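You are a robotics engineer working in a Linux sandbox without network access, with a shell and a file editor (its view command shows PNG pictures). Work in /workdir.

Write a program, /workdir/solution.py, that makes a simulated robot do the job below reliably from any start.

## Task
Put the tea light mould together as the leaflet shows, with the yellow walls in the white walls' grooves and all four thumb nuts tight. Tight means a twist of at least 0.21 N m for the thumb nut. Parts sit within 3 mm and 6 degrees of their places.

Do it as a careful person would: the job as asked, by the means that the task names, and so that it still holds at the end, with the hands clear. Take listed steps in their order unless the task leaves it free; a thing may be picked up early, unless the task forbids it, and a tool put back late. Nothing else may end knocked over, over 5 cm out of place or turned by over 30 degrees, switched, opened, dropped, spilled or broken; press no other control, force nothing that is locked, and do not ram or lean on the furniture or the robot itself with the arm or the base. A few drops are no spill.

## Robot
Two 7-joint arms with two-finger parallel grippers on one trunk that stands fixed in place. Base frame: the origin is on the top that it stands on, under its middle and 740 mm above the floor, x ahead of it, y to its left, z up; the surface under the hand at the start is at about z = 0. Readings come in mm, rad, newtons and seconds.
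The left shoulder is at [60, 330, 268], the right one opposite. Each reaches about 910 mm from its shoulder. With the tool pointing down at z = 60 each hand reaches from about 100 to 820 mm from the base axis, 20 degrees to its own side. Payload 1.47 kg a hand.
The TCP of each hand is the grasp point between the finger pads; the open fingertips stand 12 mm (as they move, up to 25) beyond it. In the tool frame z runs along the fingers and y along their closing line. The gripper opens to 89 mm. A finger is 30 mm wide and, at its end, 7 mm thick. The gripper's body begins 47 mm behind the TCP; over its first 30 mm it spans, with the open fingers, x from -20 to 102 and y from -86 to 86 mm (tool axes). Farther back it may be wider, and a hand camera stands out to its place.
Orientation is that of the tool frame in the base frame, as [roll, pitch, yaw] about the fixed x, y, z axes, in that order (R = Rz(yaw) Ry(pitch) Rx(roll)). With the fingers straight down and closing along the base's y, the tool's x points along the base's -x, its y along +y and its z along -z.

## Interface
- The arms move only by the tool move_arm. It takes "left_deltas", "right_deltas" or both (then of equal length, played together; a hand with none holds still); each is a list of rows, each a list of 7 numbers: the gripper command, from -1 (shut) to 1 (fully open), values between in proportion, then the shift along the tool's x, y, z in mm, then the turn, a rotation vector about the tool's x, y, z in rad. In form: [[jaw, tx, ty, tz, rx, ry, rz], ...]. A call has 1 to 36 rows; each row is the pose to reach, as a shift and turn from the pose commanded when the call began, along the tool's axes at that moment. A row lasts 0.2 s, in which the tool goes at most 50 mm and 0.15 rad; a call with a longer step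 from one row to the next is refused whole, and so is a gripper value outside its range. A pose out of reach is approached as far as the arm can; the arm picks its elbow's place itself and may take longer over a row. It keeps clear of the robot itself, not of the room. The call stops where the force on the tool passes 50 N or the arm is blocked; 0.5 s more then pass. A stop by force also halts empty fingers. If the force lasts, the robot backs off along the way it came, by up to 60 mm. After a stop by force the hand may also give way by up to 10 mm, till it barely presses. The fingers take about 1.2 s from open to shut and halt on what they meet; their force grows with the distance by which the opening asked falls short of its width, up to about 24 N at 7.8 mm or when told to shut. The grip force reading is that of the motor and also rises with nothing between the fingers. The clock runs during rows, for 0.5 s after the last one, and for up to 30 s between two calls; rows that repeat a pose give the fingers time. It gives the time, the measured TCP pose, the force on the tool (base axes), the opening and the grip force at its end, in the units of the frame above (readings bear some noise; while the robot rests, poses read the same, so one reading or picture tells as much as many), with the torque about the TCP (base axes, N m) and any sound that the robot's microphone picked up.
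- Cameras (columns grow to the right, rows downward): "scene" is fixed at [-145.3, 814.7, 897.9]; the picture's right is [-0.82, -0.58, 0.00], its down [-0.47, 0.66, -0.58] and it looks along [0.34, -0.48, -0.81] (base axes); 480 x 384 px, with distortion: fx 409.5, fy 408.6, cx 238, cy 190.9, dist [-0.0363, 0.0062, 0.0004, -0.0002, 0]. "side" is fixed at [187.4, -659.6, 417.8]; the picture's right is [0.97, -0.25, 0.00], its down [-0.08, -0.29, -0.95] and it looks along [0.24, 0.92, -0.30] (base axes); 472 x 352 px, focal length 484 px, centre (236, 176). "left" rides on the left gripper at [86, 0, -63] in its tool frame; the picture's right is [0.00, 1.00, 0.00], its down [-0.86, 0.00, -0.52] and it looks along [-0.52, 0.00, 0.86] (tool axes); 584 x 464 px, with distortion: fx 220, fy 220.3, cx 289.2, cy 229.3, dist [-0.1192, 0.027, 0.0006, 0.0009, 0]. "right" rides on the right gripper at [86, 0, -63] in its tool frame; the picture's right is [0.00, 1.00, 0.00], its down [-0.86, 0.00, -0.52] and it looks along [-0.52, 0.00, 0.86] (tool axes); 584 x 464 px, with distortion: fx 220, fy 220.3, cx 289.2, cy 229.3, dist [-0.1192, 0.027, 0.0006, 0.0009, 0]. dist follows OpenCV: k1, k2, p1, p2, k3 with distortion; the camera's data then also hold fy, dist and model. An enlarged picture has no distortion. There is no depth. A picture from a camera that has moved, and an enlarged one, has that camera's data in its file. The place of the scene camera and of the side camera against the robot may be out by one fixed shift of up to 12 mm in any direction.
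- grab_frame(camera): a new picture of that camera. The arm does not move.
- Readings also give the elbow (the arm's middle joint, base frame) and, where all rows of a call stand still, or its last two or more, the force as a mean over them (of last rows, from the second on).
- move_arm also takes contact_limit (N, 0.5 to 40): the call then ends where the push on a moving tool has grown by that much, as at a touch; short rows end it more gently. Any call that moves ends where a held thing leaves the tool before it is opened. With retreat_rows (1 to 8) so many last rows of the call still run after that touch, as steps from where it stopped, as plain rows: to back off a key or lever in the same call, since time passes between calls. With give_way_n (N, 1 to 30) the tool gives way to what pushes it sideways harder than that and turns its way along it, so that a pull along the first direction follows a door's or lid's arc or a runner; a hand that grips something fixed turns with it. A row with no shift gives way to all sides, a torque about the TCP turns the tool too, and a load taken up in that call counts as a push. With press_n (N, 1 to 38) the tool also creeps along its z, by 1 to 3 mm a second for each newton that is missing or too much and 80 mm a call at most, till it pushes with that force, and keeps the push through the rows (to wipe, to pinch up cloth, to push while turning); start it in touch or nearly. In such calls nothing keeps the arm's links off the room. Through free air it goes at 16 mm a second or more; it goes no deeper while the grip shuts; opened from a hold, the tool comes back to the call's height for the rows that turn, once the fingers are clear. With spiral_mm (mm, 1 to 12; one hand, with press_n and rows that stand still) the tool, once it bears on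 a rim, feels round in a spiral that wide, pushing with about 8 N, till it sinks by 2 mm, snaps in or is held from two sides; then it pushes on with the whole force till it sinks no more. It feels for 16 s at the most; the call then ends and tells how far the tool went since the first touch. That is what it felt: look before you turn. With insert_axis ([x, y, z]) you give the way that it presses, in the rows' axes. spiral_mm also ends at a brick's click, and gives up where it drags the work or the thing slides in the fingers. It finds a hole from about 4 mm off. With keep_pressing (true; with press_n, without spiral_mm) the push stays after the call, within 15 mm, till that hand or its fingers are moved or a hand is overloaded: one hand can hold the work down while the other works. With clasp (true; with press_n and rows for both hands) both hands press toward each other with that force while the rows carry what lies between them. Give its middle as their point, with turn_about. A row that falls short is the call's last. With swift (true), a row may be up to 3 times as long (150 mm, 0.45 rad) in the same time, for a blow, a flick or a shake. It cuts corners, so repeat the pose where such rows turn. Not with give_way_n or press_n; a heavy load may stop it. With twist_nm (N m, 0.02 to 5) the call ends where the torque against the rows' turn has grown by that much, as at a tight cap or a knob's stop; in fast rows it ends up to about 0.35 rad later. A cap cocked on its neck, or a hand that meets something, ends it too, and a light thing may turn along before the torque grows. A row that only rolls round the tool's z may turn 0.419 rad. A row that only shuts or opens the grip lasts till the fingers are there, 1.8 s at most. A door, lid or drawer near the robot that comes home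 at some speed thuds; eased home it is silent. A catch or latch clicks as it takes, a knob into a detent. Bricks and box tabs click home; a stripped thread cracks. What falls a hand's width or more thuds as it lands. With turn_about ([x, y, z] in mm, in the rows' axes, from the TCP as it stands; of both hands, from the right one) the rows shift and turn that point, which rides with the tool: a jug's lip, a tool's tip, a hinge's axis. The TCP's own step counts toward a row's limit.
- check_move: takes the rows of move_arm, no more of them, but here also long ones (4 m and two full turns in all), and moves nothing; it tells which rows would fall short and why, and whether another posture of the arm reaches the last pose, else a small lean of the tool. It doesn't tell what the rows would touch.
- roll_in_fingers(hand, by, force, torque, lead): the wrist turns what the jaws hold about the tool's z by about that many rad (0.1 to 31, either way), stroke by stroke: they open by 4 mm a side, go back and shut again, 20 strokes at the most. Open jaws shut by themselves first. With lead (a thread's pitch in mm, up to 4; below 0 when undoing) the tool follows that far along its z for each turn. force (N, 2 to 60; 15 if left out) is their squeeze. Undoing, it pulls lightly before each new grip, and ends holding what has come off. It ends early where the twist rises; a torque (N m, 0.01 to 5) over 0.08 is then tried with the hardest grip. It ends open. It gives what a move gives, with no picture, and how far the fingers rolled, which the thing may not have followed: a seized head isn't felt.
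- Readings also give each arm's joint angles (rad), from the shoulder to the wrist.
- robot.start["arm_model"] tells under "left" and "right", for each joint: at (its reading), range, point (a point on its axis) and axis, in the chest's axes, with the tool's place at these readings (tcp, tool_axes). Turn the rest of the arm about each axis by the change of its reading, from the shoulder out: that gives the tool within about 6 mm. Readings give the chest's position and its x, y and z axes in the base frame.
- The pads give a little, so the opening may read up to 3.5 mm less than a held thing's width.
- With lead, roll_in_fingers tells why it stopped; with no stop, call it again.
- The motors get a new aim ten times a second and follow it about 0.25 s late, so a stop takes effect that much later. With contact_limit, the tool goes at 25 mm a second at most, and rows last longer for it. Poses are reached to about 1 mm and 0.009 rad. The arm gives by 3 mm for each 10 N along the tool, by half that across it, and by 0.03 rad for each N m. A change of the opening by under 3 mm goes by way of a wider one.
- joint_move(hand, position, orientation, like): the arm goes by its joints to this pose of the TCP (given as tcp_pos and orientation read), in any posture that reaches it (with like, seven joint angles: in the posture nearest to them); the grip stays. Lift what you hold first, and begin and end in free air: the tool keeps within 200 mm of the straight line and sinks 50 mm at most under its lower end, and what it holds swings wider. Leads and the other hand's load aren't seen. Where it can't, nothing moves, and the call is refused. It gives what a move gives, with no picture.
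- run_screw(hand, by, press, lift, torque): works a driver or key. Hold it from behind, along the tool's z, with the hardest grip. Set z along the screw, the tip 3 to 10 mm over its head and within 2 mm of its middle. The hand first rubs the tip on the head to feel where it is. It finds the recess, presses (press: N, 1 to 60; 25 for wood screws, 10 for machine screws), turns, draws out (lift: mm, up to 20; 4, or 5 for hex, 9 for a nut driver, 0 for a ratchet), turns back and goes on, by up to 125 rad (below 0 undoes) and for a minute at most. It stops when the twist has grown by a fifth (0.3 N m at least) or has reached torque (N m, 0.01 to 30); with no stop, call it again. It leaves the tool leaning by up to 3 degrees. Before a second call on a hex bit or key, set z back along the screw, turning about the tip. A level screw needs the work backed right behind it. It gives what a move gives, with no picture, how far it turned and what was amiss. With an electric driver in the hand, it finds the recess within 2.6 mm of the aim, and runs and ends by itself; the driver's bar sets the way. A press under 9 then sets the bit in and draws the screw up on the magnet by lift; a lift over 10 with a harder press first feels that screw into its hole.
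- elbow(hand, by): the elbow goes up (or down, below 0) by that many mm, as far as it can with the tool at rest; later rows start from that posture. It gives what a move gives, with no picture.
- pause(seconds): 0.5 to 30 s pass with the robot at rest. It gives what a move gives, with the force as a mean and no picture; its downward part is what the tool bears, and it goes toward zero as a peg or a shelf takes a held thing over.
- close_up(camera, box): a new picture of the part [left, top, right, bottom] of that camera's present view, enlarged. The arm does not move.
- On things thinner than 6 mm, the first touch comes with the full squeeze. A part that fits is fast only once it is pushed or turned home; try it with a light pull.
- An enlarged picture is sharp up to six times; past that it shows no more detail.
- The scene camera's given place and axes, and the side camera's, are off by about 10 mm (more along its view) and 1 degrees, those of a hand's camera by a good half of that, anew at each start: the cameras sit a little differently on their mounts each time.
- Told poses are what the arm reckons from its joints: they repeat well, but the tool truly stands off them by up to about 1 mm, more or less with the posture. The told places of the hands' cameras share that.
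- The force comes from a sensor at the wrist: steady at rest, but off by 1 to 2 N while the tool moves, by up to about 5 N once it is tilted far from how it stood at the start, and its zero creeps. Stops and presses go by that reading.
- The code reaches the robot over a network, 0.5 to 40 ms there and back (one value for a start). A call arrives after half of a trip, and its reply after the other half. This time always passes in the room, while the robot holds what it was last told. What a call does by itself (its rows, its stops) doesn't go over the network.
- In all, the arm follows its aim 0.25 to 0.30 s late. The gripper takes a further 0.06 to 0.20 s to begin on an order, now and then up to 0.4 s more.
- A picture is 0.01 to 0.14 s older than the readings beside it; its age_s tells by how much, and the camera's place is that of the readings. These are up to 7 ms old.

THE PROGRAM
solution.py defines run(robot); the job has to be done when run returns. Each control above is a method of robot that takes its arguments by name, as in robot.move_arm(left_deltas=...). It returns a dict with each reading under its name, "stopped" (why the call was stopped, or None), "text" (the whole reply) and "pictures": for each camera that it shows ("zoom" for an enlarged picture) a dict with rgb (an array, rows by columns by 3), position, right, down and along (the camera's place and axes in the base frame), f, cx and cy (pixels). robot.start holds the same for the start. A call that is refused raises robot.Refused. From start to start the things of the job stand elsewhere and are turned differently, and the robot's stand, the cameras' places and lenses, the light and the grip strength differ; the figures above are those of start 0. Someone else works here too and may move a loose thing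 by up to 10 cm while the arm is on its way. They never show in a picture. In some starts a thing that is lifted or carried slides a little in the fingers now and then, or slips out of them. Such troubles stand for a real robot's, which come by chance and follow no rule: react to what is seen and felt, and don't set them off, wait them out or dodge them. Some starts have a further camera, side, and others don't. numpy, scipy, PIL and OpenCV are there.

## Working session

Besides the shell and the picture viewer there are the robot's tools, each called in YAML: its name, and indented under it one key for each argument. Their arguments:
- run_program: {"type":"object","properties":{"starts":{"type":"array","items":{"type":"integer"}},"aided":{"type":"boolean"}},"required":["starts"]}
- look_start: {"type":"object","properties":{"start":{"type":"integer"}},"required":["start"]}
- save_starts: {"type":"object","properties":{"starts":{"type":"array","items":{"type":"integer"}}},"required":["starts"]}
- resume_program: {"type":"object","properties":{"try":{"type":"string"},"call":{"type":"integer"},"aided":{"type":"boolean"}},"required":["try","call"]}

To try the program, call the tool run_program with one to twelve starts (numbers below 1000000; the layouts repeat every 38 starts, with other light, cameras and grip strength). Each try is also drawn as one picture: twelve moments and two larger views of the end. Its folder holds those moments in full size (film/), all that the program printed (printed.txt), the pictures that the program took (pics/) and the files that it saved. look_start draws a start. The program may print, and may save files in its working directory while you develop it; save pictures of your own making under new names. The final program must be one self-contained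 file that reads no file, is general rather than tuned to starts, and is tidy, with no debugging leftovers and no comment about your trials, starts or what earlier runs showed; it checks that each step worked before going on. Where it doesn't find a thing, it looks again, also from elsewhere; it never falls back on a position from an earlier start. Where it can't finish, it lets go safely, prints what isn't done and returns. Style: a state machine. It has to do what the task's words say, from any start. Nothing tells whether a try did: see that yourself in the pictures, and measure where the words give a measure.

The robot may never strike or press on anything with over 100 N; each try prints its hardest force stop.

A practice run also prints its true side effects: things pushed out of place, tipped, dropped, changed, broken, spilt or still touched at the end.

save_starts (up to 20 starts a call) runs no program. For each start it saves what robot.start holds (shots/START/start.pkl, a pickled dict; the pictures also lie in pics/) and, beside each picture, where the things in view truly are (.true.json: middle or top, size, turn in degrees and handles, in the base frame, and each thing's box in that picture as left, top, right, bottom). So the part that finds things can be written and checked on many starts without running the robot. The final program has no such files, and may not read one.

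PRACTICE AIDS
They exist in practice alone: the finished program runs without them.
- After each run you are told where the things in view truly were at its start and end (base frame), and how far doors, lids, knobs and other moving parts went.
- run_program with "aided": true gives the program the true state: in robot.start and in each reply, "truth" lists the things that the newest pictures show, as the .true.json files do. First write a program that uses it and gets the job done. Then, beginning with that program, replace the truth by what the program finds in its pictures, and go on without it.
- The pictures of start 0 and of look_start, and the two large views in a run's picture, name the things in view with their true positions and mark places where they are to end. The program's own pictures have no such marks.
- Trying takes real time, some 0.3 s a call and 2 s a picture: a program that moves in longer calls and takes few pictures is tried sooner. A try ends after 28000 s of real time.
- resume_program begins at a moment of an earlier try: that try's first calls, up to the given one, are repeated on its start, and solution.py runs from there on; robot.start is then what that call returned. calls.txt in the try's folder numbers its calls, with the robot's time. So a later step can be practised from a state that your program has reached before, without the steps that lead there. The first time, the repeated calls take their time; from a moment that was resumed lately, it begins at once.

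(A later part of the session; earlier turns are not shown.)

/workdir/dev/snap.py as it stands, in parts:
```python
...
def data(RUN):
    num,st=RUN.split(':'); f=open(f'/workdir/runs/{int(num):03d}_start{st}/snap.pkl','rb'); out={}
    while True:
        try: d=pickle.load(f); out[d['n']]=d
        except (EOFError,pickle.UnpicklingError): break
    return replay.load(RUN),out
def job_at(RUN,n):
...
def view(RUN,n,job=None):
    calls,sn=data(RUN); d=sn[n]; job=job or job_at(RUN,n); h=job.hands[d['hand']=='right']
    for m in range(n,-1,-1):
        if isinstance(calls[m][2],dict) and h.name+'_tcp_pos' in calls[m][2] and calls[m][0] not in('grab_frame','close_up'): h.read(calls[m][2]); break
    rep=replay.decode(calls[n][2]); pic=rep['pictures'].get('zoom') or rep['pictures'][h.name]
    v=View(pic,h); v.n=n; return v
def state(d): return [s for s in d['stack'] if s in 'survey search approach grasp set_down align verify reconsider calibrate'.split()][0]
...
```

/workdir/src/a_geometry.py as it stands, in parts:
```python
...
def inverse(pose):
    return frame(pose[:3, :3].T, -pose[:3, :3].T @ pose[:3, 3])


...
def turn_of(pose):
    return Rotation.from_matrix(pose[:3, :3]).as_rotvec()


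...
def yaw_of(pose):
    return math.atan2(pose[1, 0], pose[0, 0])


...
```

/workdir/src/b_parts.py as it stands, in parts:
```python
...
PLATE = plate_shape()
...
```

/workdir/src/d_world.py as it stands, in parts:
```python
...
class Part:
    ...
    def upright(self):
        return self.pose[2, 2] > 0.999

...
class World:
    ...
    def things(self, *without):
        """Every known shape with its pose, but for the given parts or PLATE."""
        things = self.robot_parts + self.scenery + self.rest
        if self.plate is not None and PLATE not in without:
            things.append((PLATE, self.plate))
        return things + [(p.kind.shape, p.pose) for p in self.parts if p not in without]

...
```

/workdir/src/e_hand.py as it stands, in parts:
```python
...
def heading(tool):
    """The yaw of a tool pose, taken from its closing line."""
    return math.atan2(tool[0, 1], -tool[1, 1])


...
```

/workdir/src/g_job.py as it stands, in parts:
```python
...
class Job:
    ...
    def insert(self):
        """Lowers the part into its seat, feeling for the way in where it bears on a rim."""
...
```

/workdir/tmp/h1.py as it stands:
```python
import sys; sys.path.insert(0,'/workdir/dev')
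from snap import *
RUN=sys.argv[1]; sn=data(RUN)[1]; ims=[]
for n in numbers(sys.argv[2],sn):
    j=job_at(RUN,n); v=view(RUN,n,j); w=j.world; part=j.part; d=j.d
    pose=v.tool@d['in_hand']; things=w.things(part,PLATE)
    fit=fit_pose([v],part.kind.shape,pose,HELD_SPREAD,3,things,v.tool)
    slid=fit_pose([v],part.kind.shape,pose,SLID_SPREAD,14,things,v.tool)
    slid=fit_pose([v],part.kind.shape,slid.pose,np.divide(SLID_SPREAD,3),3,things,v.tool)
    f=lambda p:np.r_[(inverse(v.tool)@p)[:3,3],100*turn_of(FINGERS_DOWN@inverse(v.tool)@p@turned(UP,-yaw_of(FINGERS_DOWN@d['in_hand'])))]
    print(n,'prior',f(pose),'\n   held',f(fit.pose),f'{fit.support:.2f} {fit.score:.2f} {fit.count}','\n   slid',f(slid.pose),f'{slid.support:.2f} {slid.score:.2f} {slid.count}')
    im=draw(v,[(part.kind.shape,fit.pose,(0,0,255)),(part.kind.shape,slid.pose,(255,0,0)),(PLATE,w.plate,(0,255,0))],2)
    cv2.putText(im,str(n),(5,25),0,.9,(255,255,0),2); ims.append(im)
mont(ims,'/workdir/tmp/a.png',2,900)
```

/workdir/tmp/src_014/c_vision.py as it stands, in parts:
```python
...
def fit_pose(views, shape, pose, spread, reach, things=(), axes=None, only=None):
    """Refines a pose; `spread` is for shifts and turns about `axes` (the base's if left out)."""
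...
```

```bash
cd /workdir && python3 dev/tr.py 16:50 140 420; grep -E '^(50|53|55|63) .*hort' tmp/h2.txt
```

```text
n155 t198 cpu0.0 insert -> EXC Setback('the S stopped 42.2 mm over its seat') h 42.2
n157 t201 cpu0.5 reconsider -> carry left S(230,502,233) -> 0 [232. 503.  66.] cost 3.0 lean 0.00 open 28
n175 t219 cpu0.0 insert -> EXC Setback('the S stopped 3.2 mm over its seat') h 3.2
n179 t231 cpu0.3 reconsider -> carry left S(231,500,232) -> 0 [233. 503.  66.] cost 3.0 lean 0.00 open 28
n196 t246 cpu0.0 insert -> EXC Setback('the S stopped 3.1 mm over its seat') h 3.1
n200 t256 cpu0.6 reconsider -> carry left S(230,501,232) -> None [299. 140.  47.] cost 3.0 lean 0.00 open 28
n217 t279 cpu1.3 search -> choose C#0(234,460,30) C#1(239,392,30) L#0(275,429,40) L#1(199,423,40) S(300,140,20) S(42,497,20) B(111,153,16) B(140,221,16) N(410,303,8) N(354,385,8) N(322,261,8) N(398,-30,8) missing [0, 0, 0, 0, 0] scenery 3 rest 1
n234 t300 cpu0.4 choose left S(300,140,20) -> 1 [242. 349.  69.] cost 6.4 lean -0.25 open 28
n254 t320 cpu0.0 insert -> release h 0.4
n258 t327 cpu0.1 choose left S(42,497,20) -> 0 [237. 503.  70.] cost 7.7 lean -0.50 open 28
n279 t350 cpu0.0 insert -> release h 0.3
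n283 t357 cpu0.4 choose left B(111,153,16) -> 1 [242. 334.  89.] cost 5.6 lean -0.25 open 52
n304 t378 cpu0.0 insert -> release h -0.1
n308 t384 cpu0.2 choose left B(140,221,16) -> 0 [236. 518.  90.] cost 8.2 lean -0.50 open 52
n328 t402 cpu0.0 insert -> release h 0.2
n332 t409 cpu8.2 choose left N(322,261,8) -> 1 [281. 336.  96.] cost 1.2 lean 0.00 open 43
n352 t434 cpu0.0 insert -> tighten h 6.5
n359 t585 cpu4.6 choose left N(354,385,8) -> 2 [268. 520.  96.] cost 1.3 lean 0.00 open 43
n379 t611 cpu0.0 insert -> tighten h 6.9
n387 t766 cpu2.4 choose left N(410,303,8) -> 0 [193. 514.  97.] cost 1.6 lean 0.00 open 43
n407 t788 cpu0.0 insert -> tighten h 6.2
n414 t937 cpu0.6 choose left N(398,-30,8) -> 3 [205. 331.  96.] cost 16.0 lean 0.00 open 43
50 150 l hort wall ali |   1.9  -0.1   0.2  -0.2  -0.0  -0.4 1.00 0.89  37 |   1.5  -0.1   1.3  -0.4  -1.7  -0.2 1.00 0.95 
50 154 l hort wall ali |   0.0  -0.1   0.0  -0.1  -0.0   0.4 0.95 0.89  40 |  -1.3  -0.1   2.7   0.5   1.1   1.1 1.00 0.91 
50 170 l hort wall ali |  -0.1   0.0   0.0  -0.1   0.0  -0.3 1.00 0.92  37 |  -1.0   0.1   2.0   0.1   1.5  -0.1 1.00 0.94 
50 174 l hort wall ali |  -0.2   0.1   0.2   0.1   0.0   0.3 0.94 0.85  49 |  -1.2   0.1   2.8   0.3   2.2   0.3 1.00 0.96 *
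50 191 l hort wall ali |  -0.1  -0.0   0.2   0.1   0.0   0.1 1.00 0.90  46 |  -0.9   0.1   2.1   0.1   1.6  -0.1 1.00 0.96 
50 195 l hort wall ali |   0.0  -0.1   0.0  -0.1   0.0  -0.0 0.93 0.89  40 |  -1.2   0.1   3.1   0.6  -1.2   0.4 1.00 0.97 
50 212 l hort wall set |  -0.2   0.1   0.3   0.1  -0.0   0.2 0.98 0.78  49 |  -1.6   0.3   3.3   0.5  -1.4  -0.2 1.00 0.92 *
50 249 l hort wall ali |  -0.2   0.0  -0.1   0.2   0.0  -0.2 1.00 0.89  43 |  -0.1  -0.0  -0.1   0.4   2.7  -0.2 1.00 0.94 
50 253 l hort wall ali |  -0.0   0.1  -0.2   0.1  -0.1   0.3 1.00 0.92  46 |   0.4  -0.0  -1.2  -0.1   1.6   0.2 1.00 0.95 
50 274 l hort wall ali |  -0.4  -0.0  -0.1   0.3   0.0  -0.3 1.00 0.86  47 |  -0.3   0.1   0.4   0.8   2.6  -0.6 1.00 0.89 
50 278 l hort wall ali |   0.3  -0.1  -0.1   0.4  -0.0   0.3 0.94 0.84  50 |   0.7  -0.1  -2.8   0.1  -5.0   0.2 1.00 0.88 
53 150 l hort wall ali |   0.1   0.1  -0.1   0.2   0.0   0.0 1.00 0.87  44 |   0.9  -0.0  -1.7   1.1  -0.3   0.2 1.00 0.87 
53 154 l hort wall ali |   0.2   0.0  -0.5   0.1   0.0  -0.1 1.00 0.87  50 |   0.8   0.0  -1.3   0.2   0.7  -0.1 1.00 0.89 
53 174 l hort wall ali |   1.5   0.0   0.2   0.1   0.0   0.0 1.00 0.87  46 |   1.1   0.0   1.5   0.2  -1.7   0.1 1.00 0.92 
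53 178 l hort wall ali |   0.1  -0.0   0.1  -0.0  -0.0   0.0 0.92 0.84  50 |  -0.8  -0.0   2.4   0.0  -0.5   0.1 1.00 0.90 
53 193 l hort wall ali |  -0.2  -0.0   0.1   0.0   0.1  -0.1 1.00 0.86  46 |  -1.1  -0.1   2.7  -0.0  -1.0   0.0 1.00 0.90 
53 197 l hort wall ali |   0.0  -0.0   0.0  -0.1   0.1   0.0 0.92 0.84  50 |  -0.8   0.0   2.5  -0.3  -1.0  -0.1 1.00 0.92 
53 214 l hort wall ali |   0.1   0.1   0.1  -0.1  -0.0   0.2 1.00 0.88  46 |  -0.3   0.1   1.0  -0.3  -1.2   0.0 1.00 0.92 
53 218 l hort wall ali |  -0.1  -0.0   0.0  -0.1  -0.0  -0.0 0.92 0.85  50 |  -0.8  -0.0   1.9  -0.2  -0.3  -0.0 1.00 0.90 
55 149 l hort wall ali |   0.0   0.3  -0.1  -0.4  -0.0  -0.5 1.00 0.87  36 |   1.2   0.3  -2.9  -0.9   0.1   0.1 1.00 0.92 
55 153 l hort wall ali |   0.1   0.0  -0.3  -0.4  -0.1  -0.4 1.00 0.91  39 |   0.2  -0.0  -0.6  -1.0  -0.7  -0.2 1.00 0.94 
55 174 l hort wall ali |   0.2  -0.3   0.0  -0.1  -0.1   0.7 1.00 0.84  36 |   1.8   0.3  -3.2  -0.8  -2.2   0.1 1.00 0.94 *
55 178 l hort wall ali |   0.0   0.1  -0.3  -0.4  -0.1  -0.4 1.00 0.90  39 |   0.2   0.0  -0.6  -1.0  -0.7  -0.2 1.00 0.93 
55 193 l hort wall ali |   0.0  -0.2   0.1   0.2  -0.1   0.6 1.00 0.90  36 |  -0.5  -0.2   0.9   0.4   3.1   0.4 1.00 0.93 
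55 197 l hort wall ali |   0.0  -0.1  -0.1   0.0  -0.1   0.2 1.00 0.94  39 |  -0.0  -0.1  -0.0   0.0  -0.9   0.4 1.00 0.95 
63 181 l hort wall ali |   0.9   0.2   0.2   0.1  -0.0   0.2 1.00 0.89  46 |   0.7   0.1   0.9   0.3  -1.0   0.3 1.00 0.89 
63 185 l hort wall ali |   0.0   0.0   0.3  -0.0   0.0  -0.0 1.00 0.90  50 |  -0.3   0.0   0.8  -0.0   0.2  -0.1 1.00 0.91 
63 206 l hort wall ali |  -0.0   0.1  -0.0   0.1  -0.0   0.1 1.00 0.89  44 |   0.4   0.1  -1.0   0.4  -0.9   0.2 1.00 0.90 
63 210 l hort wall ali |   0.1   0.0  -0.3   0.0  -0.0   0.0 1.00 0.91  48 |   0.4   0.0  -0.6   0.1   0.0   0.0 1.00 0.91 
63 225 l hort wall ali |   0.1  -0.0   0.1   0.0  -0.1  -0.0 1.00 0.91  44 |  -0.3  -0.0   0.5  -0.1   2.9  -0.0 1.00 0.92 
63 229 l hort wall ali |   0.0  -0.0   0.1  -0.0  -0.1  -0.0 1.00 0.92  48 |  -0.2  -0.0   0.3  -0.2  -0.9  -0.0 1.00 0.93 
```

```bash
cd /workdir && python3 dev/replay.py 16:50 146 240 | grep -v -E 'grab_frame|close_up' | cut -c1-170; for s in 53 55 63; do python3 dev/tr.py 16:$s | grep -E "the S stopped"; done
```

```text
146 move_ l 7  t191 [331.9, 720.5, 151.8] w 12.0 F [0.2, -0.1, -0.3] T [0.02, 0.04, -0.01] 
148 move_ l 8  t193 [231.2, 502.9, 150.1] w 12.0 F [0.3, -0.2, -0.1] T [0.03, 0.04, 0.01] 
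149 pause l  {'seconds': 0.5} t194 [231.5, 503.1, 150.2] w 12.0 F [0.3, -0.3, -0.1] T [0.05, 0.04, 0.01] 
151 move_ l 1  t195 [228.9, 502.3, 151.3] w 12.0 F [0.3, -0.1, -0.4] T [0.03, 0.05, 0.01] 
152 move_ l 4  t196 [228.2, 502.2, 112.8] w 12.0 F [0.1, -0.2, -0.4] T [0.03, 0.01, 0.01] 
153 pause l  {'seconds': 0.5} t198 [228.2, 502.3, 113.1] w 12.0 F [0.2, -0.2, -0.3] T [0.04, 0.03, 0.01] 
155 move_ l 1  t198 [228.2, 502.3, 111.0] w 12.0 F [0.5, -0.1, -0.1] T [0.02, 0.07, 0.01] 
156 move_ l 18 {'contact_limit': 6} t200 [228.9, 502.7, 108.7] w 12.0 F [0.7, -0.4, 0.7] T [0.01, 0.04, 0.03] stopped in row 5 (left hand): the force on the tool changed 
157 pause l  {'seconds': 0.5} t201 [228.4, 502.7, 109.1] w 12.0 F [2.1, 0.4, 1.1] T [0.03, -0.03, 0.01] 
158 move_ l 10 {'contact_limit': 15} t204 [228.2, 502.5, 151.4] w 12.0 F [0.4, -0.1, -0.4] T [0.01, 0.04, 0.01] 
160 move_ l 5  t205 [228.1, 501.7, 260.1] w 12.0 F [0.2, -0.2, -0.4] T [0.04, 0.02, 0.01] 
161 pause l  {'seconds': 0.5} t206 [228.2, 501.7, 259.9] w 12.0 F [0.3, -0.1, -0.6] T [0.02, 0.04, 0.0] 
164 move_ l 25  t212 [232.6, 503.3, 150.9] w 12.0 F [0.4, -0.1, -0.3] T [0.03, 0.05, 0.0] 
167 move_ l 2  t213 [232.7, 503.3, 150.9] w 12.0 F [0.3, -0.1, -0.4] T [0.03, 0.03, 0.01] 
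168 elbow l  {'by': 70.4495570580462} t214 [232.4, 503.1, 151.1] w 12.0 F [0.1, -0.3, -0.5] T [0.04, 0.01, 0.01] 
169 pause l  {'seconds': 0.5} t215 [232.2, 503.1, 151.4] w 12.0 F [0.2, -0.3, -0.4] T [0.04, 0.02, 0.01] 
171 move_ l 1  t216 [232.2, 503.1, 151.3] w 12.0 F [0.3, -0.3, -0.2] T [0.05, 0.03, 0.01] 
172 move_ l 4  t218 [232.1, 502.8, 113.8] w 12.0 F [0.2, 0.1, 0.0] T [0.01, 0.02, 0.01] 
173 pause l  {'seconds': 0.5} t219 [232.1, 502.9, 114.0] w 12.0 F [0.2, -0.1, -0.2] T [0.03, 0.02, 0.0] 
175 move_ l 1  t219 [232.2, 503.2, 110.7] w 12.0 F [0.2, -0.2, -0.2] T [0.04, 0.01, 0.02] 
176 move_ l 19 {'contact_limit': 6} t221 [232.3, 503.1, 108.1] w 12.0 F [-0.2, -0.9, 0.6] T [0.03, 0.02, -0.01] stopped in row 5 (left hand): the force on the tool change
177 move_ l 4 {'press_n': 10, 'insert_axis': [-0.0029999955000020247, 0.0035926296944117334, 0.9999890464594493], 'spiral_mm': 4} t229 [232.5, 500.6, 70.2] w 12.0 F [-0.6
178 move_ l 4 {'press_n': 14, 'insert_axis': [-0.0029999955000020243, -0.008592509185852158, 0.9999585835487842]} t230 [232.6, 501.0, 70.0] w 12.0 F [-4.9, -3.3, 12.2] T 
179 pause l  {'seconds': 0.5} t231 [232.6, 501.1, 70.0] w 12.0 F [-4.9, -2.8, 12.1] T [-0.1, 0.07, -0.06] 
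180 move_ l 19 {'contact_limit': 15} t236 [232.7, 500.6, 151.1] w 12.0 F [0.5, -0.1, -0.3] T [0.03, 0.06, 0.01] 
182 move_ l 5  t237 [232.4, 500.3, 259.3] w 12.0 F [0.3, 0.0, -0.5] T [0.0, 0.03, 0.02] 
183 pause l  {'seconds': 0.5} t238 [232.4, 500.3, 259.1] w 12.0 F [0.4, -0.1, -0.4] T [0.01, 0.03, 0.01] 
186 move_ l 5  t240 [232.4, 502.1, 151.3] w 12.0 F [0.5, -0.1, 0.1] T [0.02, 0.06, 0.01] 
189 move_ l 2  t241 [232.5, 502.3, 151.5] w 12.0 F [0.4, -0.2, 0.0] T [0.04, 0.04, 0.01] 
190 pause l  {'seconds': 0.5} t242 [232.5, 502.3, 151.5] w 12.0 F [0.5, -0.1, -0.1] T [0.03, 0.05, 0.01] 
192 move_ l 1  t243 [233.7, 502.6, 151.2] w 12.0 F [0.3, -0.4, -0.1] T [0.07, 0.03, 0.02] 
193 move_ l 4  t244 [233.9, 503.1, 114.2] w 12.0 F [0.5, 0.0, 0.0] T [0.01, 0.06, 0.01] 
194 pause l  {'seconds': 0.5} t245 [233.7, 503.2, 114.0] w 12.0 F [0.4, -0.3, -0.1] T [0.05, 0.04, 0.01] 
196 move_ l 1  t246 [233.9, 503.1, 111.1] w 12.0 F [0.4, -0.1, -0.3] T [0.03, 0.06, 0.01] 
197 move_ l 18 {'contact_limit': 6} t248 [233.6, 503.3, 109.4] w 12.0 F [0.2, -0.2, 0.7] T [0.06, 0.05, 0.01] stopped in row 4 (left hand): the force on the tool changed 
198 move_ l 4 {'press_n': 10, 'insert_axis': [-0.0019999986666669333, 0.0045926282594727155, 0.9999874538067982], 'spiral_mm': 4} t254 [232.2, 501.5, 70.1] w 12.0 F [-0.1
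199 move_ l 4 {'press_n': 14, 'insert_axis': [0.0, 0.008592547852288494, 0.9999630833792847]} t255 [232.6, 502.0, 70.0] w 12.0 F [-3.9, -3.8, 12.5] T [-0.05, 0.16, 0.0] 
200 pause l  {'seconds': 0.5} t256 [232.6, 502.0, 70.0] w 12.0 F [-3.8, -3.6, 12.3] T [-0.04, 0.18, 0.0] 
201 move_ l 19 {'contact_limit': 15} t260 [232.2, 501.5, 151.7] w 12.0 F [0.4, -0.2, -0.3] T [0.03, 0.05, 0.01] 
203 move_ l 5  t262 [231.6, 501.6, 259.5] w 12.0 F [0.3, 0.1, -0.1] T [0.0, 0.03, 0.01] 
204 pause l  {'seconds': 0.5} t263 [231.6, 501.5, 259.1] w 12.0 F [0.5, 0.0, -0.3] T [0.01, 0.05, 0.02] 
207 move_ l 30  t270 [298.2, 139.6, 151.0] w 12.0 F [0.0, -0.1, -0.2] T [0.02, -0.01, 0.03] 
210 move_ l 2  t271 [298.3, 139.8, 151.1] w 12.0 F [0.2, -0.2, -0.3] T [0.04, 0.02, 0.01] 
211 pause l  {'seconds': 0.5} t272 [298.2, 139.8, 151.1] w 12.0 F [0.3, -0.1, -0.3] T [0.03, 0.03, 0.02] 
213 move_ l 6  t274 [298.7, 140.6, 61.1] w 12.0 F [0.3, -0.1, -0.5] T [0.04, 0.04, 0.02] 
214 move_ l 11 {'contact_limit': 3} t276 [299.3, 140.1, 50.1] w 12.0 F [0.3, 0.0, 0.4] T [0.03, 0.05, 0.02] stopped in row 9 (left hand): the force on the tool changed by
215 move_ l 1  t277 [299.3, 140.1, 50.0] w 27.9 F [0.3, -0.2, -0.1] T [0.03, 0.03, 0.03] 
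216 move_ l 8  t279 [298.1, 140.2, 145.5] w 27.9 F [0.4, -0.2, 0.2] T [0.04, 0.04, 0.02] 
218 move_ l 1  t281 [298.1, 140.2, 145.4] w 8.0 F [0.4, -0.1, 0.2] T [0.03, 0.05, 0.01] 
220 move_ l 25  t286 [262.9, 408.0, 174.1] w 8.0 F [0.4, -0.2, 0.0] T [0.03, 0.06, 0.02] 
221 pause l  {'seconds': 0.5} t287 [262.8, 407.9, 174.0] w 8.0 F [0.4, -0.1, -0.1] T [0.03, 0.05, 0.01] 
224 move_ l 13  t291 [186.4, 446.4, 174.4] w 8.0 F [0.2, -0.2, -0.1] T [0.04, 0.02, 0.02] 
225 pause l  {'seconds': 0.5} t292 [186.4, 446.4, 174.5] w 8.0 F [0.3, -0.2, -0.1] T [0.04, 0.04, 0.02] 
228 move_ l 13  t295 [249.2, 480.0, 174.5] w 8.0 F [0.4, -0.1, 0.0] T [0.02, 0.04, 0.0] 
229 pause l  {'seconds': 0.5} t296 [249.1, 479.8, 174.5] w 8.0 F [0.3, -0.2, 0.1] T [0.04, 0.04, 0.01] 
232 move_ l 13  t299 [345.5, 452.4, 174.7] w 8.0 F [0.1, -0.1, -0.1] T [0.03, 0.01, 0.02] 
233 pause l  {'seconds': 0.5} t300 [345.3, 452.3, 174.7] w 8.0 F [0.2, -0.1, 0.3] T [0.03, 0.03, 0.02] 
238 move_ l 11  t304 [318.4, 129.0, 140.8] w 27.9 F [0.6, -0.5, -0.2] T [0.08, 0.08, 0.02] 
239 pause l  {'seconds': 0.5} t305 [318.3, 128.9, 140.8] w 27.9 F [0.6, -0.2, -0.2] T [0.04, 0.07, 0.03] 
n179 t231 cpu0.0 insert -> EXC Setback('the S stopped 41.7 mm over its seat') h 41.7
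n198 t251 cpu0.0 insert -> EXC Setback('the S stopped 2.8 mm over its seat') h 2.8
n179 t227 cpu0.0 insert -> EXC Setback('the S stopped 37.5 mm over its seat') h 37.5
n211 t266 cpu0.0 insert -> EXC Setback('the S stopped 37.9 mm over its seat') h 37.9
```

```bash
cd /workdir && grep 'long wall ali' tmp/h2.txt | awk '{print $1,$2,$3,"|",$(NF-8-($NF=="*")),$(NF-7-($NF=="*")),$(NF-6-($NF=="*")),$(NF-5-($NF=="*")),$(NF-4-($NF=="*")),$(NF-3-($NF=="*")),$(NF-2-($NF=="*")),$(NF-1-($NF=="*")),$(NF-($NF=="*"))}' | column -c 200; python3 dev/replay.py 16:55 170 182 | grep -v -E 'grab_frame|close_up' | cut -c1-170;  python3 dev/replay.py 16:63 202 214 | grep -v -E 'grab_frame|close_up' | cut -c1-170; python3 tmp/h1.py 16:55 174,178; cp tmp/a.png tmp/a1.png;  python3 tmp/h1.py 16:63 206,210; python3 -c "
import cv2,numpy as np
a,b=cv2.imread('/workdir/tmp/a1.png'),cv2.imread('/workdir/tmp/a.png'); cv2.imwrite('/workdir/tmp/a.png',np.vstack([a,b]))"
```

```text
171 move_ l 13  t220 [258.9, 33.7, 149.5] w 12.0 F [0.0, 0.2, -0.5] T [-0.04, 0.0, 0.0] 
172 elbow l  {'by': 78.60412911329206} t222 [258.3, 33.9, 149.9] w 12.0 F [-0.2, 0.2, -0.5] T [-0.03, -0.02, 0.0] 
173 pause l  {'seconds': 0.5} t223 [258.4, 33.6, 150.4] w 12.0 F [-0.1, 0.0, -0.4] T [0.0, 0.0, 0.0] 
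175 move_ l 1  t224 [257.5, 34.4, 150.2] w 12.0 F [0.0, 0.0, -0.5] T [0.01, 0.0, 0.0] 
176 move_ l 4  t225 [257.8, 34.2, 112.9] w 12.0 F [-0.2, -0.1, -0.3] T [0.02, -0.03, 0.0] 
177 pause l  {'seconds': 0.5} t226 [257.8, 34.0, 113.0] w 12.0 F [-0.1, 0.0, -0.4] T [0.0, -0.01, 0.0] 
179 move_ l 1  t227 [257.7, 34.2, 109.8] w 12.0 F [-0.3, 0.1, -0.2] T [-0.02, -0.05, 0.0] 
180 move_ l 18 {'contact_limit': 6} t229 [258.1, 34.3, 103.1] w 12.0 F [0.0, 0.1, -0.4] T [-0.02, 0.0, 0.0] stopped in row 7 (left hand): the force on the tool changed by
181 pause l  {'seconds': 0.5} t230 [258.2, 34.2, 103.2] w 12.0 F [0.2, 0.0, -0.3] T [0.01, 0.03, 0.0] 
182 move_ l 11 {'contact_limit': 15} t233 [258.0, 33.9, 150.5] w 12.0 F [-0.1, 0.2, -0.6] T [-0.01, -0.02, 0.01] 
202 move_ l 7  t258 [379.0, 397.2, 150.5] w 11.9 F [-0.2, 0.1, -0.5] T [0.0, -0.03, -0.01] 
204 move_ l 11  t260 [323.4, 16.6, 149.8] w 11.9 F [-0.2, 0.2, -0.3] T [-0.03, -0.04, 0.0] 
205 pause l  {'seconds': 0.5} t261 [323.4, 17.1, 149.7] w 11.9 F [-0.2, 0.2, -0.5] T [-0.04, -0.03, -0.01] 
207 move_ l 1  t262 [322.2, 17.8, 150.4] w 11.9 F [-0.2, -0.1, -0.3] T [0.01, -0.03, 0.0] 
208 move_ l 4  t264 [322.0, 18.5, 112.7] w 11.9 F [-0.2, 0.2, -0.1] T [-0.02, -0.04, 0.0] 
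209 pause l  {'seconds': 0.5} t265 [322.1, 18.4, 113.0] w 11.9 F [-0.2, 0.1, -0.2] T [-0.02, -0.03, 0.01] 
211 move_ l 1  t266 [322.2, 18.6, 109.7] w 11.9 F [-0.1, 0.2, -0.2] T [-0.03, -0.01, 0.0] 
212 move_ l 19 {'contact_limit': 6} t267 [321.8, 18.4, 103.6] w 11.9 F [0.2, 0.2, -0.2] T [-0.01, -0.04, 0.0] stopped in row 7 (left hand): the force on the tool changed 
213 pause l  {'seconds': 0.5} t268 [321.8, 18.4, 103.6] w 11.9 F [-0.1, 0.2, -0.3] T [-0.02, -0.02, -0.01] 
214 move_ l 11 {'contact_limit': 15} t271 [321.6, 18.1, 150.3] w 11.9 F [-0.4, 0.0, -0.3] T [0.01, -0.07, 0.0] 
174 prior [-0.23  0.   25.4   0.    0.    0.  ] 
   held [-0.08 -0.27 25.45 -0.13  0.05 -0.66] 1.00 0.84 36 
   slid [ 1.54  0.29 22.24 -0.78  2.16 -0.07] 1.00 0.94 35
178 prior [ 0.09  0.25 25.32 -0.52 -0.04 -0.  ] 
   held [ 0.11  0.32 25.02 -0.87  0.02  0.44] 1.00 0.90 39 
   slid [ 0.29  0.28 24.73 -1.51  0.64  0.24] 1.00 0.93 38
206 prior [-0.44  0.   25.5   0.    0.    0.  ] 
   held [-0.49  0.1  25.46  0.1   0.01 -0.14] 1.00 0.89 44 
   slid [-0.07  0.11 24.52  0.43  0.87 -0.17] 1.00 0.90 46
210 prior [-0.48  0.02 25.48  0.32 -0.11  0.  ] 
   held [-0.39  0.05 25.16  0.35 -0.08 -0.04] 1.00 0.91 48 
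   slid [-0.13  0.07 24.83  0.42 -0.11 -0.01] 1.00 0.91 50bash: column: command not found
```

View /workdir/tmp/a.png

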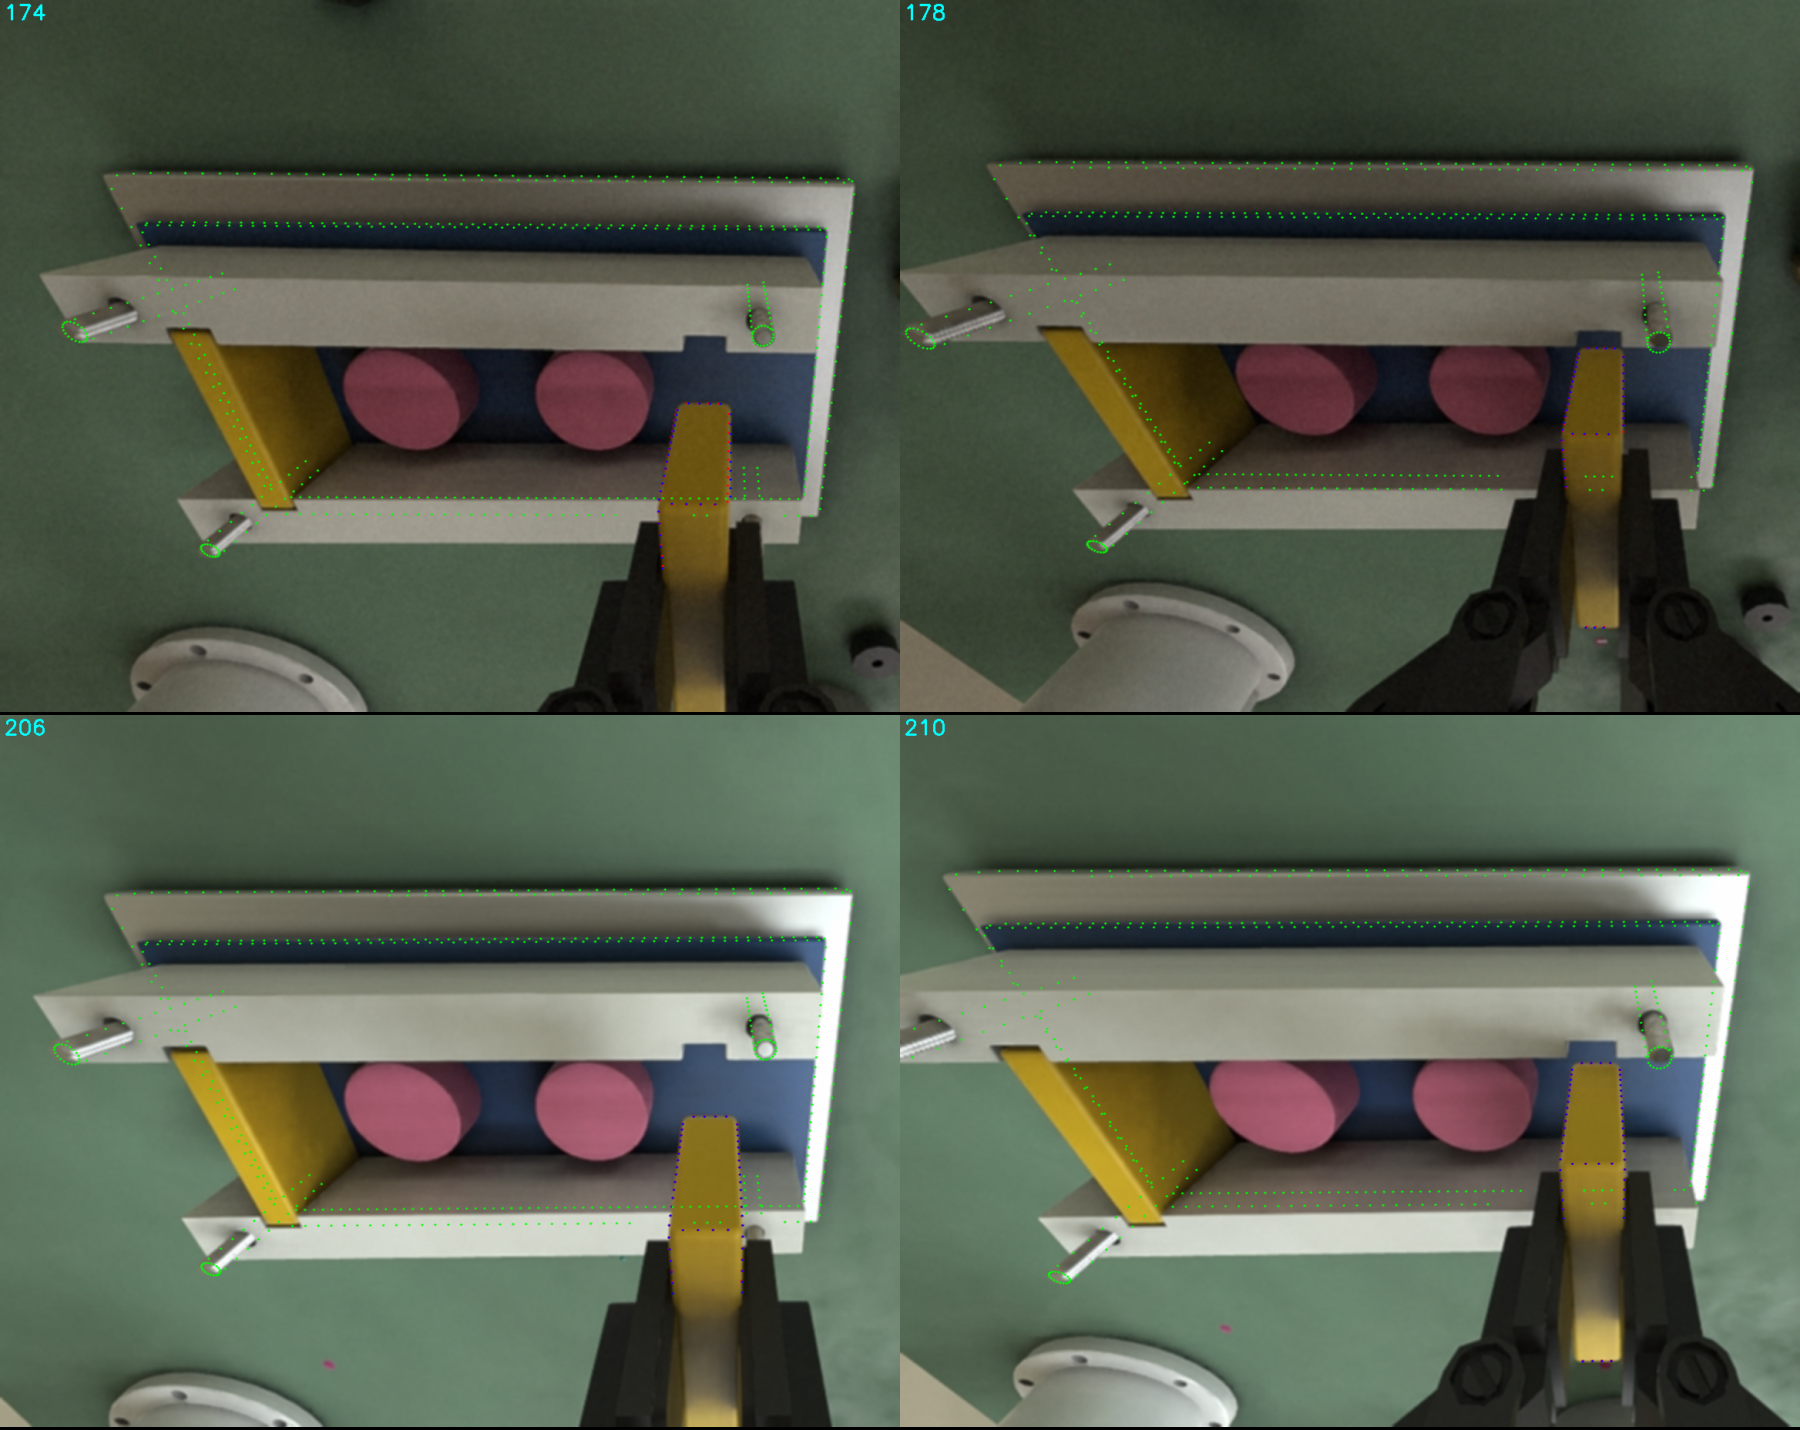

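```bash
cd /workdir && cat > tmp/h3.py <<'EOF'
import sys; sys.path.insert(0,'/workdir/dev')
from snap import *
for st in sys.argv[2:]:
  RUN=f'{sys.argv[1]}:{st}'; sn=data(RUN)[1]; prev=None
  for n in sorted(sn):
    d=sn[n]
    if 'look_at_load' not in d['stack']: prev=None; continue
    j=job_at(RUN,n); v=view(RUN,n,j); w=j.world; part=j.part
    first=prev is None
    if first: prev=d['in_hand']
    pose=v.tool@prev; things=w.things(part,PLATE); axes=upright(0,0,0,heading(v.tool))
    fit=fit_pose([v],part.kind.shape,pose,(.5,.5,4,.004,.003,.012),9,things,axes)
    slid=fit_pose([v],part.kind.shape,fit.pose,(.5,.5,2,.004,.05,.012),3,things,axes)
    def f(p):
        q=inverse(axes)@p; q0=inverse(axes)@pose; return ' '.join(f'{x:5.1f}' for x in np.r_[q[:3,3]-q0[:3,3],100*turn_of(q@inverse(q0))])
    print(st,f'{n:3d}',d['hand'][0],part.kind.name[-9:].rjust(9),state(d)[:3],'1' if first else '2','|',f(fit.pose),f'{fit.support:.2f} {fit.score:.2f} {fit.count:3d} |',f(slid.pose),f'{slid.support:.2f} {slid.score:.2f}','*' if slid.score>1.08*fit.score else '','Z' if abs((inverse(axes)@fit.pose)[2,3]-pose[2,3])>1.2 else '',flush=True)
EOF
(python3 tmp/h3.py 16 39 44 47 50 53 > tmp/h2a.txt &); python3 tmp/h3.py 16 55 63 69 73 74 > tmp/h2b.txt; sleep 8; cat tmp/h2a.txt tmp/h2b.txt > tmp/h3.txt; grep -E '\*|Z' tmp/h3.txt; echo; grep 'long wall ali 1' tmp/h3.txt | grep -v Z
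```

```text
44 175 l hort wall ali 1 |   0.2  -0.2  -2.9   0.1   0.0  -0.3 1.00 0.91  44 |   0.2  -0.2  -2.5   0.2  -2.6  -0.3 1.00 0.91  Z
44 179 l hort wall ali 2 |   0.7  -0.2  -1.8   0.1   0.1  -0.2 1.00 0.89  50 |   0.9  -0.2  -1.7   0.2   0.7  -0.2 1.00 0.91  Z
50 150 l hort wall ali 1 |   0.2  -0.0  -4.0   0.1   0.0  -0.3 1.00 0.94  37 |   0.3   0.0  -3.9   0.1   0.4  -0.3 1.00 0.94  Z
50 154 l hort wall ali 2 |   0.4   0.1  -3.2   0.1  -0.1  -0.7 1.00 0.90  40 |   0.5   0.2  -3.1   0.2  -0.8  -1.0 1.00 0.91  Z
50 174 l hort wall ali 2 |  -0.2  -0.1  -2.4   0.1  -0.0   0.2 1.00 0.89  40 |  -0.7  -0.2  -2.8   0.2   0.4   0.3 1.00 0.93  Z
50 195 l hort wall ali 2 |  -0.2   0.0  -2.3   0.1   0.0   0.2 1.00 0.92  40 |  -0.7   0.0  -2.1   0.1  -2.2   0.0 1.00 0.96  Z
50 212 l hort wall set 1 |  -1.0  -0.2  -2.4   0.2  -0.1  -0.2 1.00 0.86  49 |  -1.2  -0.2  -2.3   0.2  -2.5   0.1 1.00 0.89  Z
50 535 l thumb nut ali 2 |   0.2  -0.0   1.2  -0.0   0.0  -0.0 1.00 0.78  36 |   0.2   0.0   1.3  -0.0   0.4  -0.0 1.00 0.78  Z
53  76 l ould core ali 1 |   0.6  -0.0   0.1  -0.0   0.2   0.0 1.00 0.75  18 |   0.6  -0.1   0.1   0.0   1.9   0.0 1.00 0.81 * 
53  80 l ould core ali 2 |   0.4  -0.1  -0.4  -0.0   0.1  -0.0 0.89 0.61  18 |   0.3  -0.1  -0.1   0.0   2.8  -0.0 0.93 0.70 * 
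53 101 l long wall ali 1 |   0.2  -0.0  -3.2   0.0   0.0  -0.1 0.97 0.93  61 |   0.1  -0.1  -3.0   0.0   0.6  -0.1 0.97 0.93  Z
53 105 l long wall ali 2 |   0.2  -0.1  -3.4   0.0   0.1  -0.1 0.98 0.80  66 |   0.1  -0.1  -3.2   0.0   0.7  -0.1 0.98 0.80  Z
53 174 l hort wall ali 1 |   0.3  -0.0  -3.3   0.0   0.1  -0.1 1.00 0.90  46 |   0.5  -0.0  -2.8   0.1   1.0  -0.1 1.00 0.90  Z
53 178 l hort wall ali 2 |   0.5  -0.0  -2.8   0.1   0.1  -0.1 1.00 0.88  50 |   0.6  -0.0  -2.7   0.1   0.7  -0.1 1.00 0.90  Z
53 193 l hort wall ali 1 |  -0.5   0.1  -2.0  -0.0   0.1  -0.0 1.00 0.89  46 |  -0.7   0.1  -2.0  -0.0   1.3  -0.1 1.00 0.91  Z
53 197 l hort wall ali 2 |  -0.4   0.1  -2.0  -0.1   0.1   0.0 1.00 0.90  50 |  -0.7   0.1  -2.3  -0.1   0.6   0.0 1.00 0.92  Z
53 218 l hort wall ali 2 |  -0.2  -0.0  -1.6  -0.1  -0.0  -0.1 1.00 0.88  50 |  -0.3  -0.0  -1.8  -0.1   0.2  -0.2 1.00 0.89  Z
55 149 l hort wall ali 1 |   0.5  -0.3   1.7  -0.4  -0.1   0.2 1.00 0.89  35 |   0.7  -0.3   2.0  -0.7  -0.5   0.2 1.00 0.92  Z
63 132 l long wall ali 1 |   0.2  -0.2  -4.2   0.0   0.0  -0.2 0.98 0.95  61 |   0.1  -0.2  -4.1   0.0   0.3  -0.1 0.98 0.95  Z
63 136 l long wall ali 2 |   0.2  -0.1  -4.3   0.0   0.0  -0.2 0.98 0.76  64 |   0.2  -0.2  -4.3   0.0   0.4  -0.2 0.98 0.76  Z
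63 181 l hort wall ali 1 |   0.2  -0.1  -1.8   0.1   0.0  -0.2 1.00 0.88  46 |   0.3  -0.1  -1.5   0.1   0.6  -0.3 1.00 0.88  Z
63 185 l hort wall ali 2 |   0.4  -0.1  -1.2   0.1  -0.0  -0.1 1.00 0.91  50 |   0.6  -0.2  -1.1   0.1  -0.1  -0.1 1.00 0.91  Z
63 291 r clamp bar ali 1 |  -0.1   0.3  -1.2  -0.0  -0.1  -0.3 0.82 0.53  94 |  -0.2   0.4  -1.1  -0.0  -0.6  -0.3 0.82 0.55  Z
63 295 r clamp bar ali 2 |  -0.1   0.3  -1.3   0.0  -0.1  -0.3 0.82 0.59  94 |  -0.3   0.4  -0.9   0.1  -1.1  -0.0 0.81 0.63  Z
73 122 l long wall ali 1 |  -0.1   0.6  -4.2  -0.1   0.0   0.8 0.99 0.93  69 |  -0.1   0.6  -3.9  -0.1   0.5   0.7 0.99 0.93  Z
73 126 l long wall ali 2 |  -0.0   0.6  -4.4  -0.1   0.0   0.7 0.97 0.77  72 |  -0.1   0.6  -4.2  -0.1   0.5   0.7 0.97 0.77  Z
73 142 l long wall ali 1 |   0.7  -0.5  -6.6   0.0   0.1   0.7 0.98 0.92  62 |   0.7  -0.5  -6.6   0.0   0.3   0.8 0.98 0.92  Z
73 162 l long wall set 1 |  -1.0   0.0   5.7   0.0  -0.1  -0.7 0.93 0.71  80 |  -1.1   0.1   6.2  -0.0  -0.2  -0.8 0.93 0.71  Z
73 470 r thumb nut ali 1 |   0.0  -0.1   4.6   0.0  -0.0   0.0 1.00 0.86  16 |   0.1  -0.2   4.6   0.0  -0.7   0.0 1.00 0.86  Z
73 474 r thumb nut ali 2 |  -0.0  -0.1   4.6   0.0  -0.0   0.0 1.00 0.87  28 |   0.1  -0.1   4.7   0.0  -0.3   0.0 1.00 0.87  Z
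74 222 r clamp bar ali 1 |   0.0   0.1  -1.9   0.1   0.2  -0.7 0.86 0.69 100 |  -0.0   0.1  -2.1   0.1   0.9  -0.8 0.86 0.69  Z
74 226 r clamp bar ali 2 |   0.1   0.1  -1.8   0.0   0.2  -0.6 0.83 0.65 100 |   0.0   0.1  -2.1   0.1   0.6  -0.7 0.84 0.65  Z

39  99 l long wall ali 1 |   0.1  -0.0   0.0   0.0   0.0   0.2 1.00 0.94  56 |   0.1  -0.0   0.1   0.0   0.1   0.2 1.00 0.95  
39 123 l long wall ali 1 |   0.2  -0.0   0.3   0.0   0.0  -0.1 0.98 0.83  59 |   0.2  -0.0   0.3   0.0   0.1  -0.2 0.98 0.83  
44  99 l long wall ali 1 |   0.0  -0.3  -0.0   0.0   0.0  -0.3 0.98 0.92  62 |  -0.0  -0.3   0.1   0.0   0.4  -0.3 0.98 0.92  
44 127 l long wall ali 1 |  -0.0  -0.1   0.6   0.0  -0.0  -0.1 1.00 0.89  36 |  -0.1  -0.1   0.7   0.0   0.0  -0.1 1.00 0.89  
47 158 l long wall ali 1 |  -0.1   0.1  -0.2  -0.0   0.0   0.0 0.98 0.95  61 |  -0.2   0.1  -0.1  -0.0   0.3   0.0 0.98 0.95  
47 182 l long wall ali 1 |   0.0   0.1  -0.2  -0.0   0.0   0.2 0.98 0.89  62 |  -0.0   0.1  -0.0   0.0   0.3   0.1 0.98 0.89  
50 101 l long wall ali 1 |   0.2  -0.1  -0.3   0.0   0.0  -0.2 0.98 0.94  61 |   0.1  -0.1  -0.2   0.0   0.4  -0.2 0.98 0.94  
50 126 l long wall ali 1 |  -0.3  -0.2  -1.1   0.0  -0.0  -0.0 1.00 0.95  34 |  -0.5  -0.2  -1.0  -0.0   0.1  -0.0 1.00 0.95  
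53 126 l long wall ali 1 |  -0.2  -0.0   0.8   0.0   0.0  -0.3 0.98 0.93  62 |  -0.2  -0.0   1.0   0.0   0.3  -0.3 0.98 0.93  
55  99 l long wall ali 1 |   0.1  -0.1   0.3   0.0   0.0   0.3 0.98 0.94  61 |   0.1  -0.1   0.5   0.0   0.3   0.3 0.98 0.94  
55 125 l long wall ali 1 |   0.0  -0.1   0.6   0.0   0.0   0.1 0.98 0.91  61 |   0.0  -0.1   0.7   0.0   0.1   0.2 0.98 0.91  
63 156 l long wall ali 1 |   0.1  -0.1   0.7   0.0  -0.0  -0.3 0.98 0.79  61 |   0.1  -0.1   0.6  -0.0  -0.1  -0.3 0.98 0.79  
69 100 l long wall ali 1 |   0.3   0.0   0.5  -0.0   0.0  -0.1 0.98 0.93  61 |   0.3   0.0   0.6  -0.0   0.3  -0.1 0.98 0.93  
69 124 l long wall ali 1 |   0.4   0.0  -0.0   0.0   0.0   0.1 0.98 0.94  61 |   0.4   0.0   0.1   0.0   0.3   0.1 0.98 0.94  
73 313 l long wall ali 1 |  -0.0   0.6  -0.2  -0.1   0.0   0.6 0.98 0.94  63 |  -0.1   0.6  -0.1  -0.1   0.3   0.6 0.98 0.94  
74 119 l long wall ali 1 |  -0.0  -0.3   0.2   0.0   0.0  -0.0 0.98 0.94  59 |  -0.1  -0.3   0.4   0.1   0.3   0.0 0.98 0.94  
74 145 r long wall ali 1 |  -0.1  -0.0  -0.4   0.0   0.0  -0.5 0.98 0.88  60 |  -0.2  -0.0   0.0   0.0   0.7  -0.5 0.98 0.88  
```

```bash
cd /workdir && python3 dev/replay.py 16:47 212 224 | cut -c1-250; python3 dev/replay.py 16:47 241 246 | cut -c1-250; python3 dev/snap.py 16:47 8,12,16,226-240 3 600; python3 - <<'EOF'
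import sys; sys.path.insert(0,'/workdir/dev')
from snap import *
j=job_at('16:47',227 if 227 in data('16:47')[1] else [n for n in sorted(data('16:47')[1]) if n>226][0])
for sh,p in j.world.scenery: print(p[:3,3],yaw_of(p))
EOF
```

```text
212 move_ l 19 {'contact_limit': 6} t267 [212.9, 78.4, 66.5] w 11.8 F [0.1, -0.4, 0.5] T [0.07, 0.02, 0.01] stopped in row 19 (left hand): the force on the tool changed by as much as was asked; the commanded pose now lies on the row's line, as far al
213 move_ l 1  t268 [212.9, 78.4, 66.5] w 21.8 F [0.2, -0.3, -0.1] T [0.04, 0.04, 0.01] 
214 move_ l 8  t270 [211.9, 78.8, 161.4] w 21.8 F [0.3, -0.3, -0.2] T [0.04, 0.04, 0.01] 
215 close_up
219 move_ l 14  t274 [339.3, 246.4, 301.1] w 21.8 F [0.2, -0.3, -0.1] T [0.03, 0.04, 0.01] 
221 move_ l 13  t278 [559.1, 316.6, 151.2] w 21.8 F [0.3, -0.4, -0.2] T [0.04, 0.05, -0.03] stopped in row 13 (left hand): the arm was blocked (hand on something outside); the commanded pose is now the measured one
222 pause l  {'seconds': 0.5} t278 [559.0, 316.7, 151.2] w 21.8 F [0.2, -0.2, -0.2] T [0.02, 0.03, -0.03] 
223 move_ l 6  t280 [559.0, 316.2, 199.4] w 21.8 F [0.4, -0.1, -0.3] T [0.0, 0.07, -0.02] 
224 move_ l 1  t281 [559.0, 316.2, 199.4] w 8.1 F [0.4, -0.2, -0.5] T [0.01, 0.08, -0.03] 
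244 move_ l 9  t303 [548.1, 316.8, 139.7] w 18.1 F [0.2, -0.1, -0.3] T [0.0, 0.05, -0.02] stopped in row 9 (left hand): the arm was blocked (hand on something outside); the commanded pose is now the measured one
245 pause l  {'seconds': 0.5} t304 [548.1, 316.8, 139.7] w 18.1 F [0.2, 0.0, -0.2] T [-0.01, 0.04, -0.01] 
246 move_ l 6  t305 [547.9, 316.7, 189.9] w 18.5 F [0.2, 0.0, -0.4] T [-0.02, 0.06, -0.01] 
[459.38  37.25   0.  ] 0.0033590029889186863
[ 483.96 -769.23    0.  ] 0.003122943908968614
[ 285.39 -499.86    0.  ] -0.00021310371680468573
```

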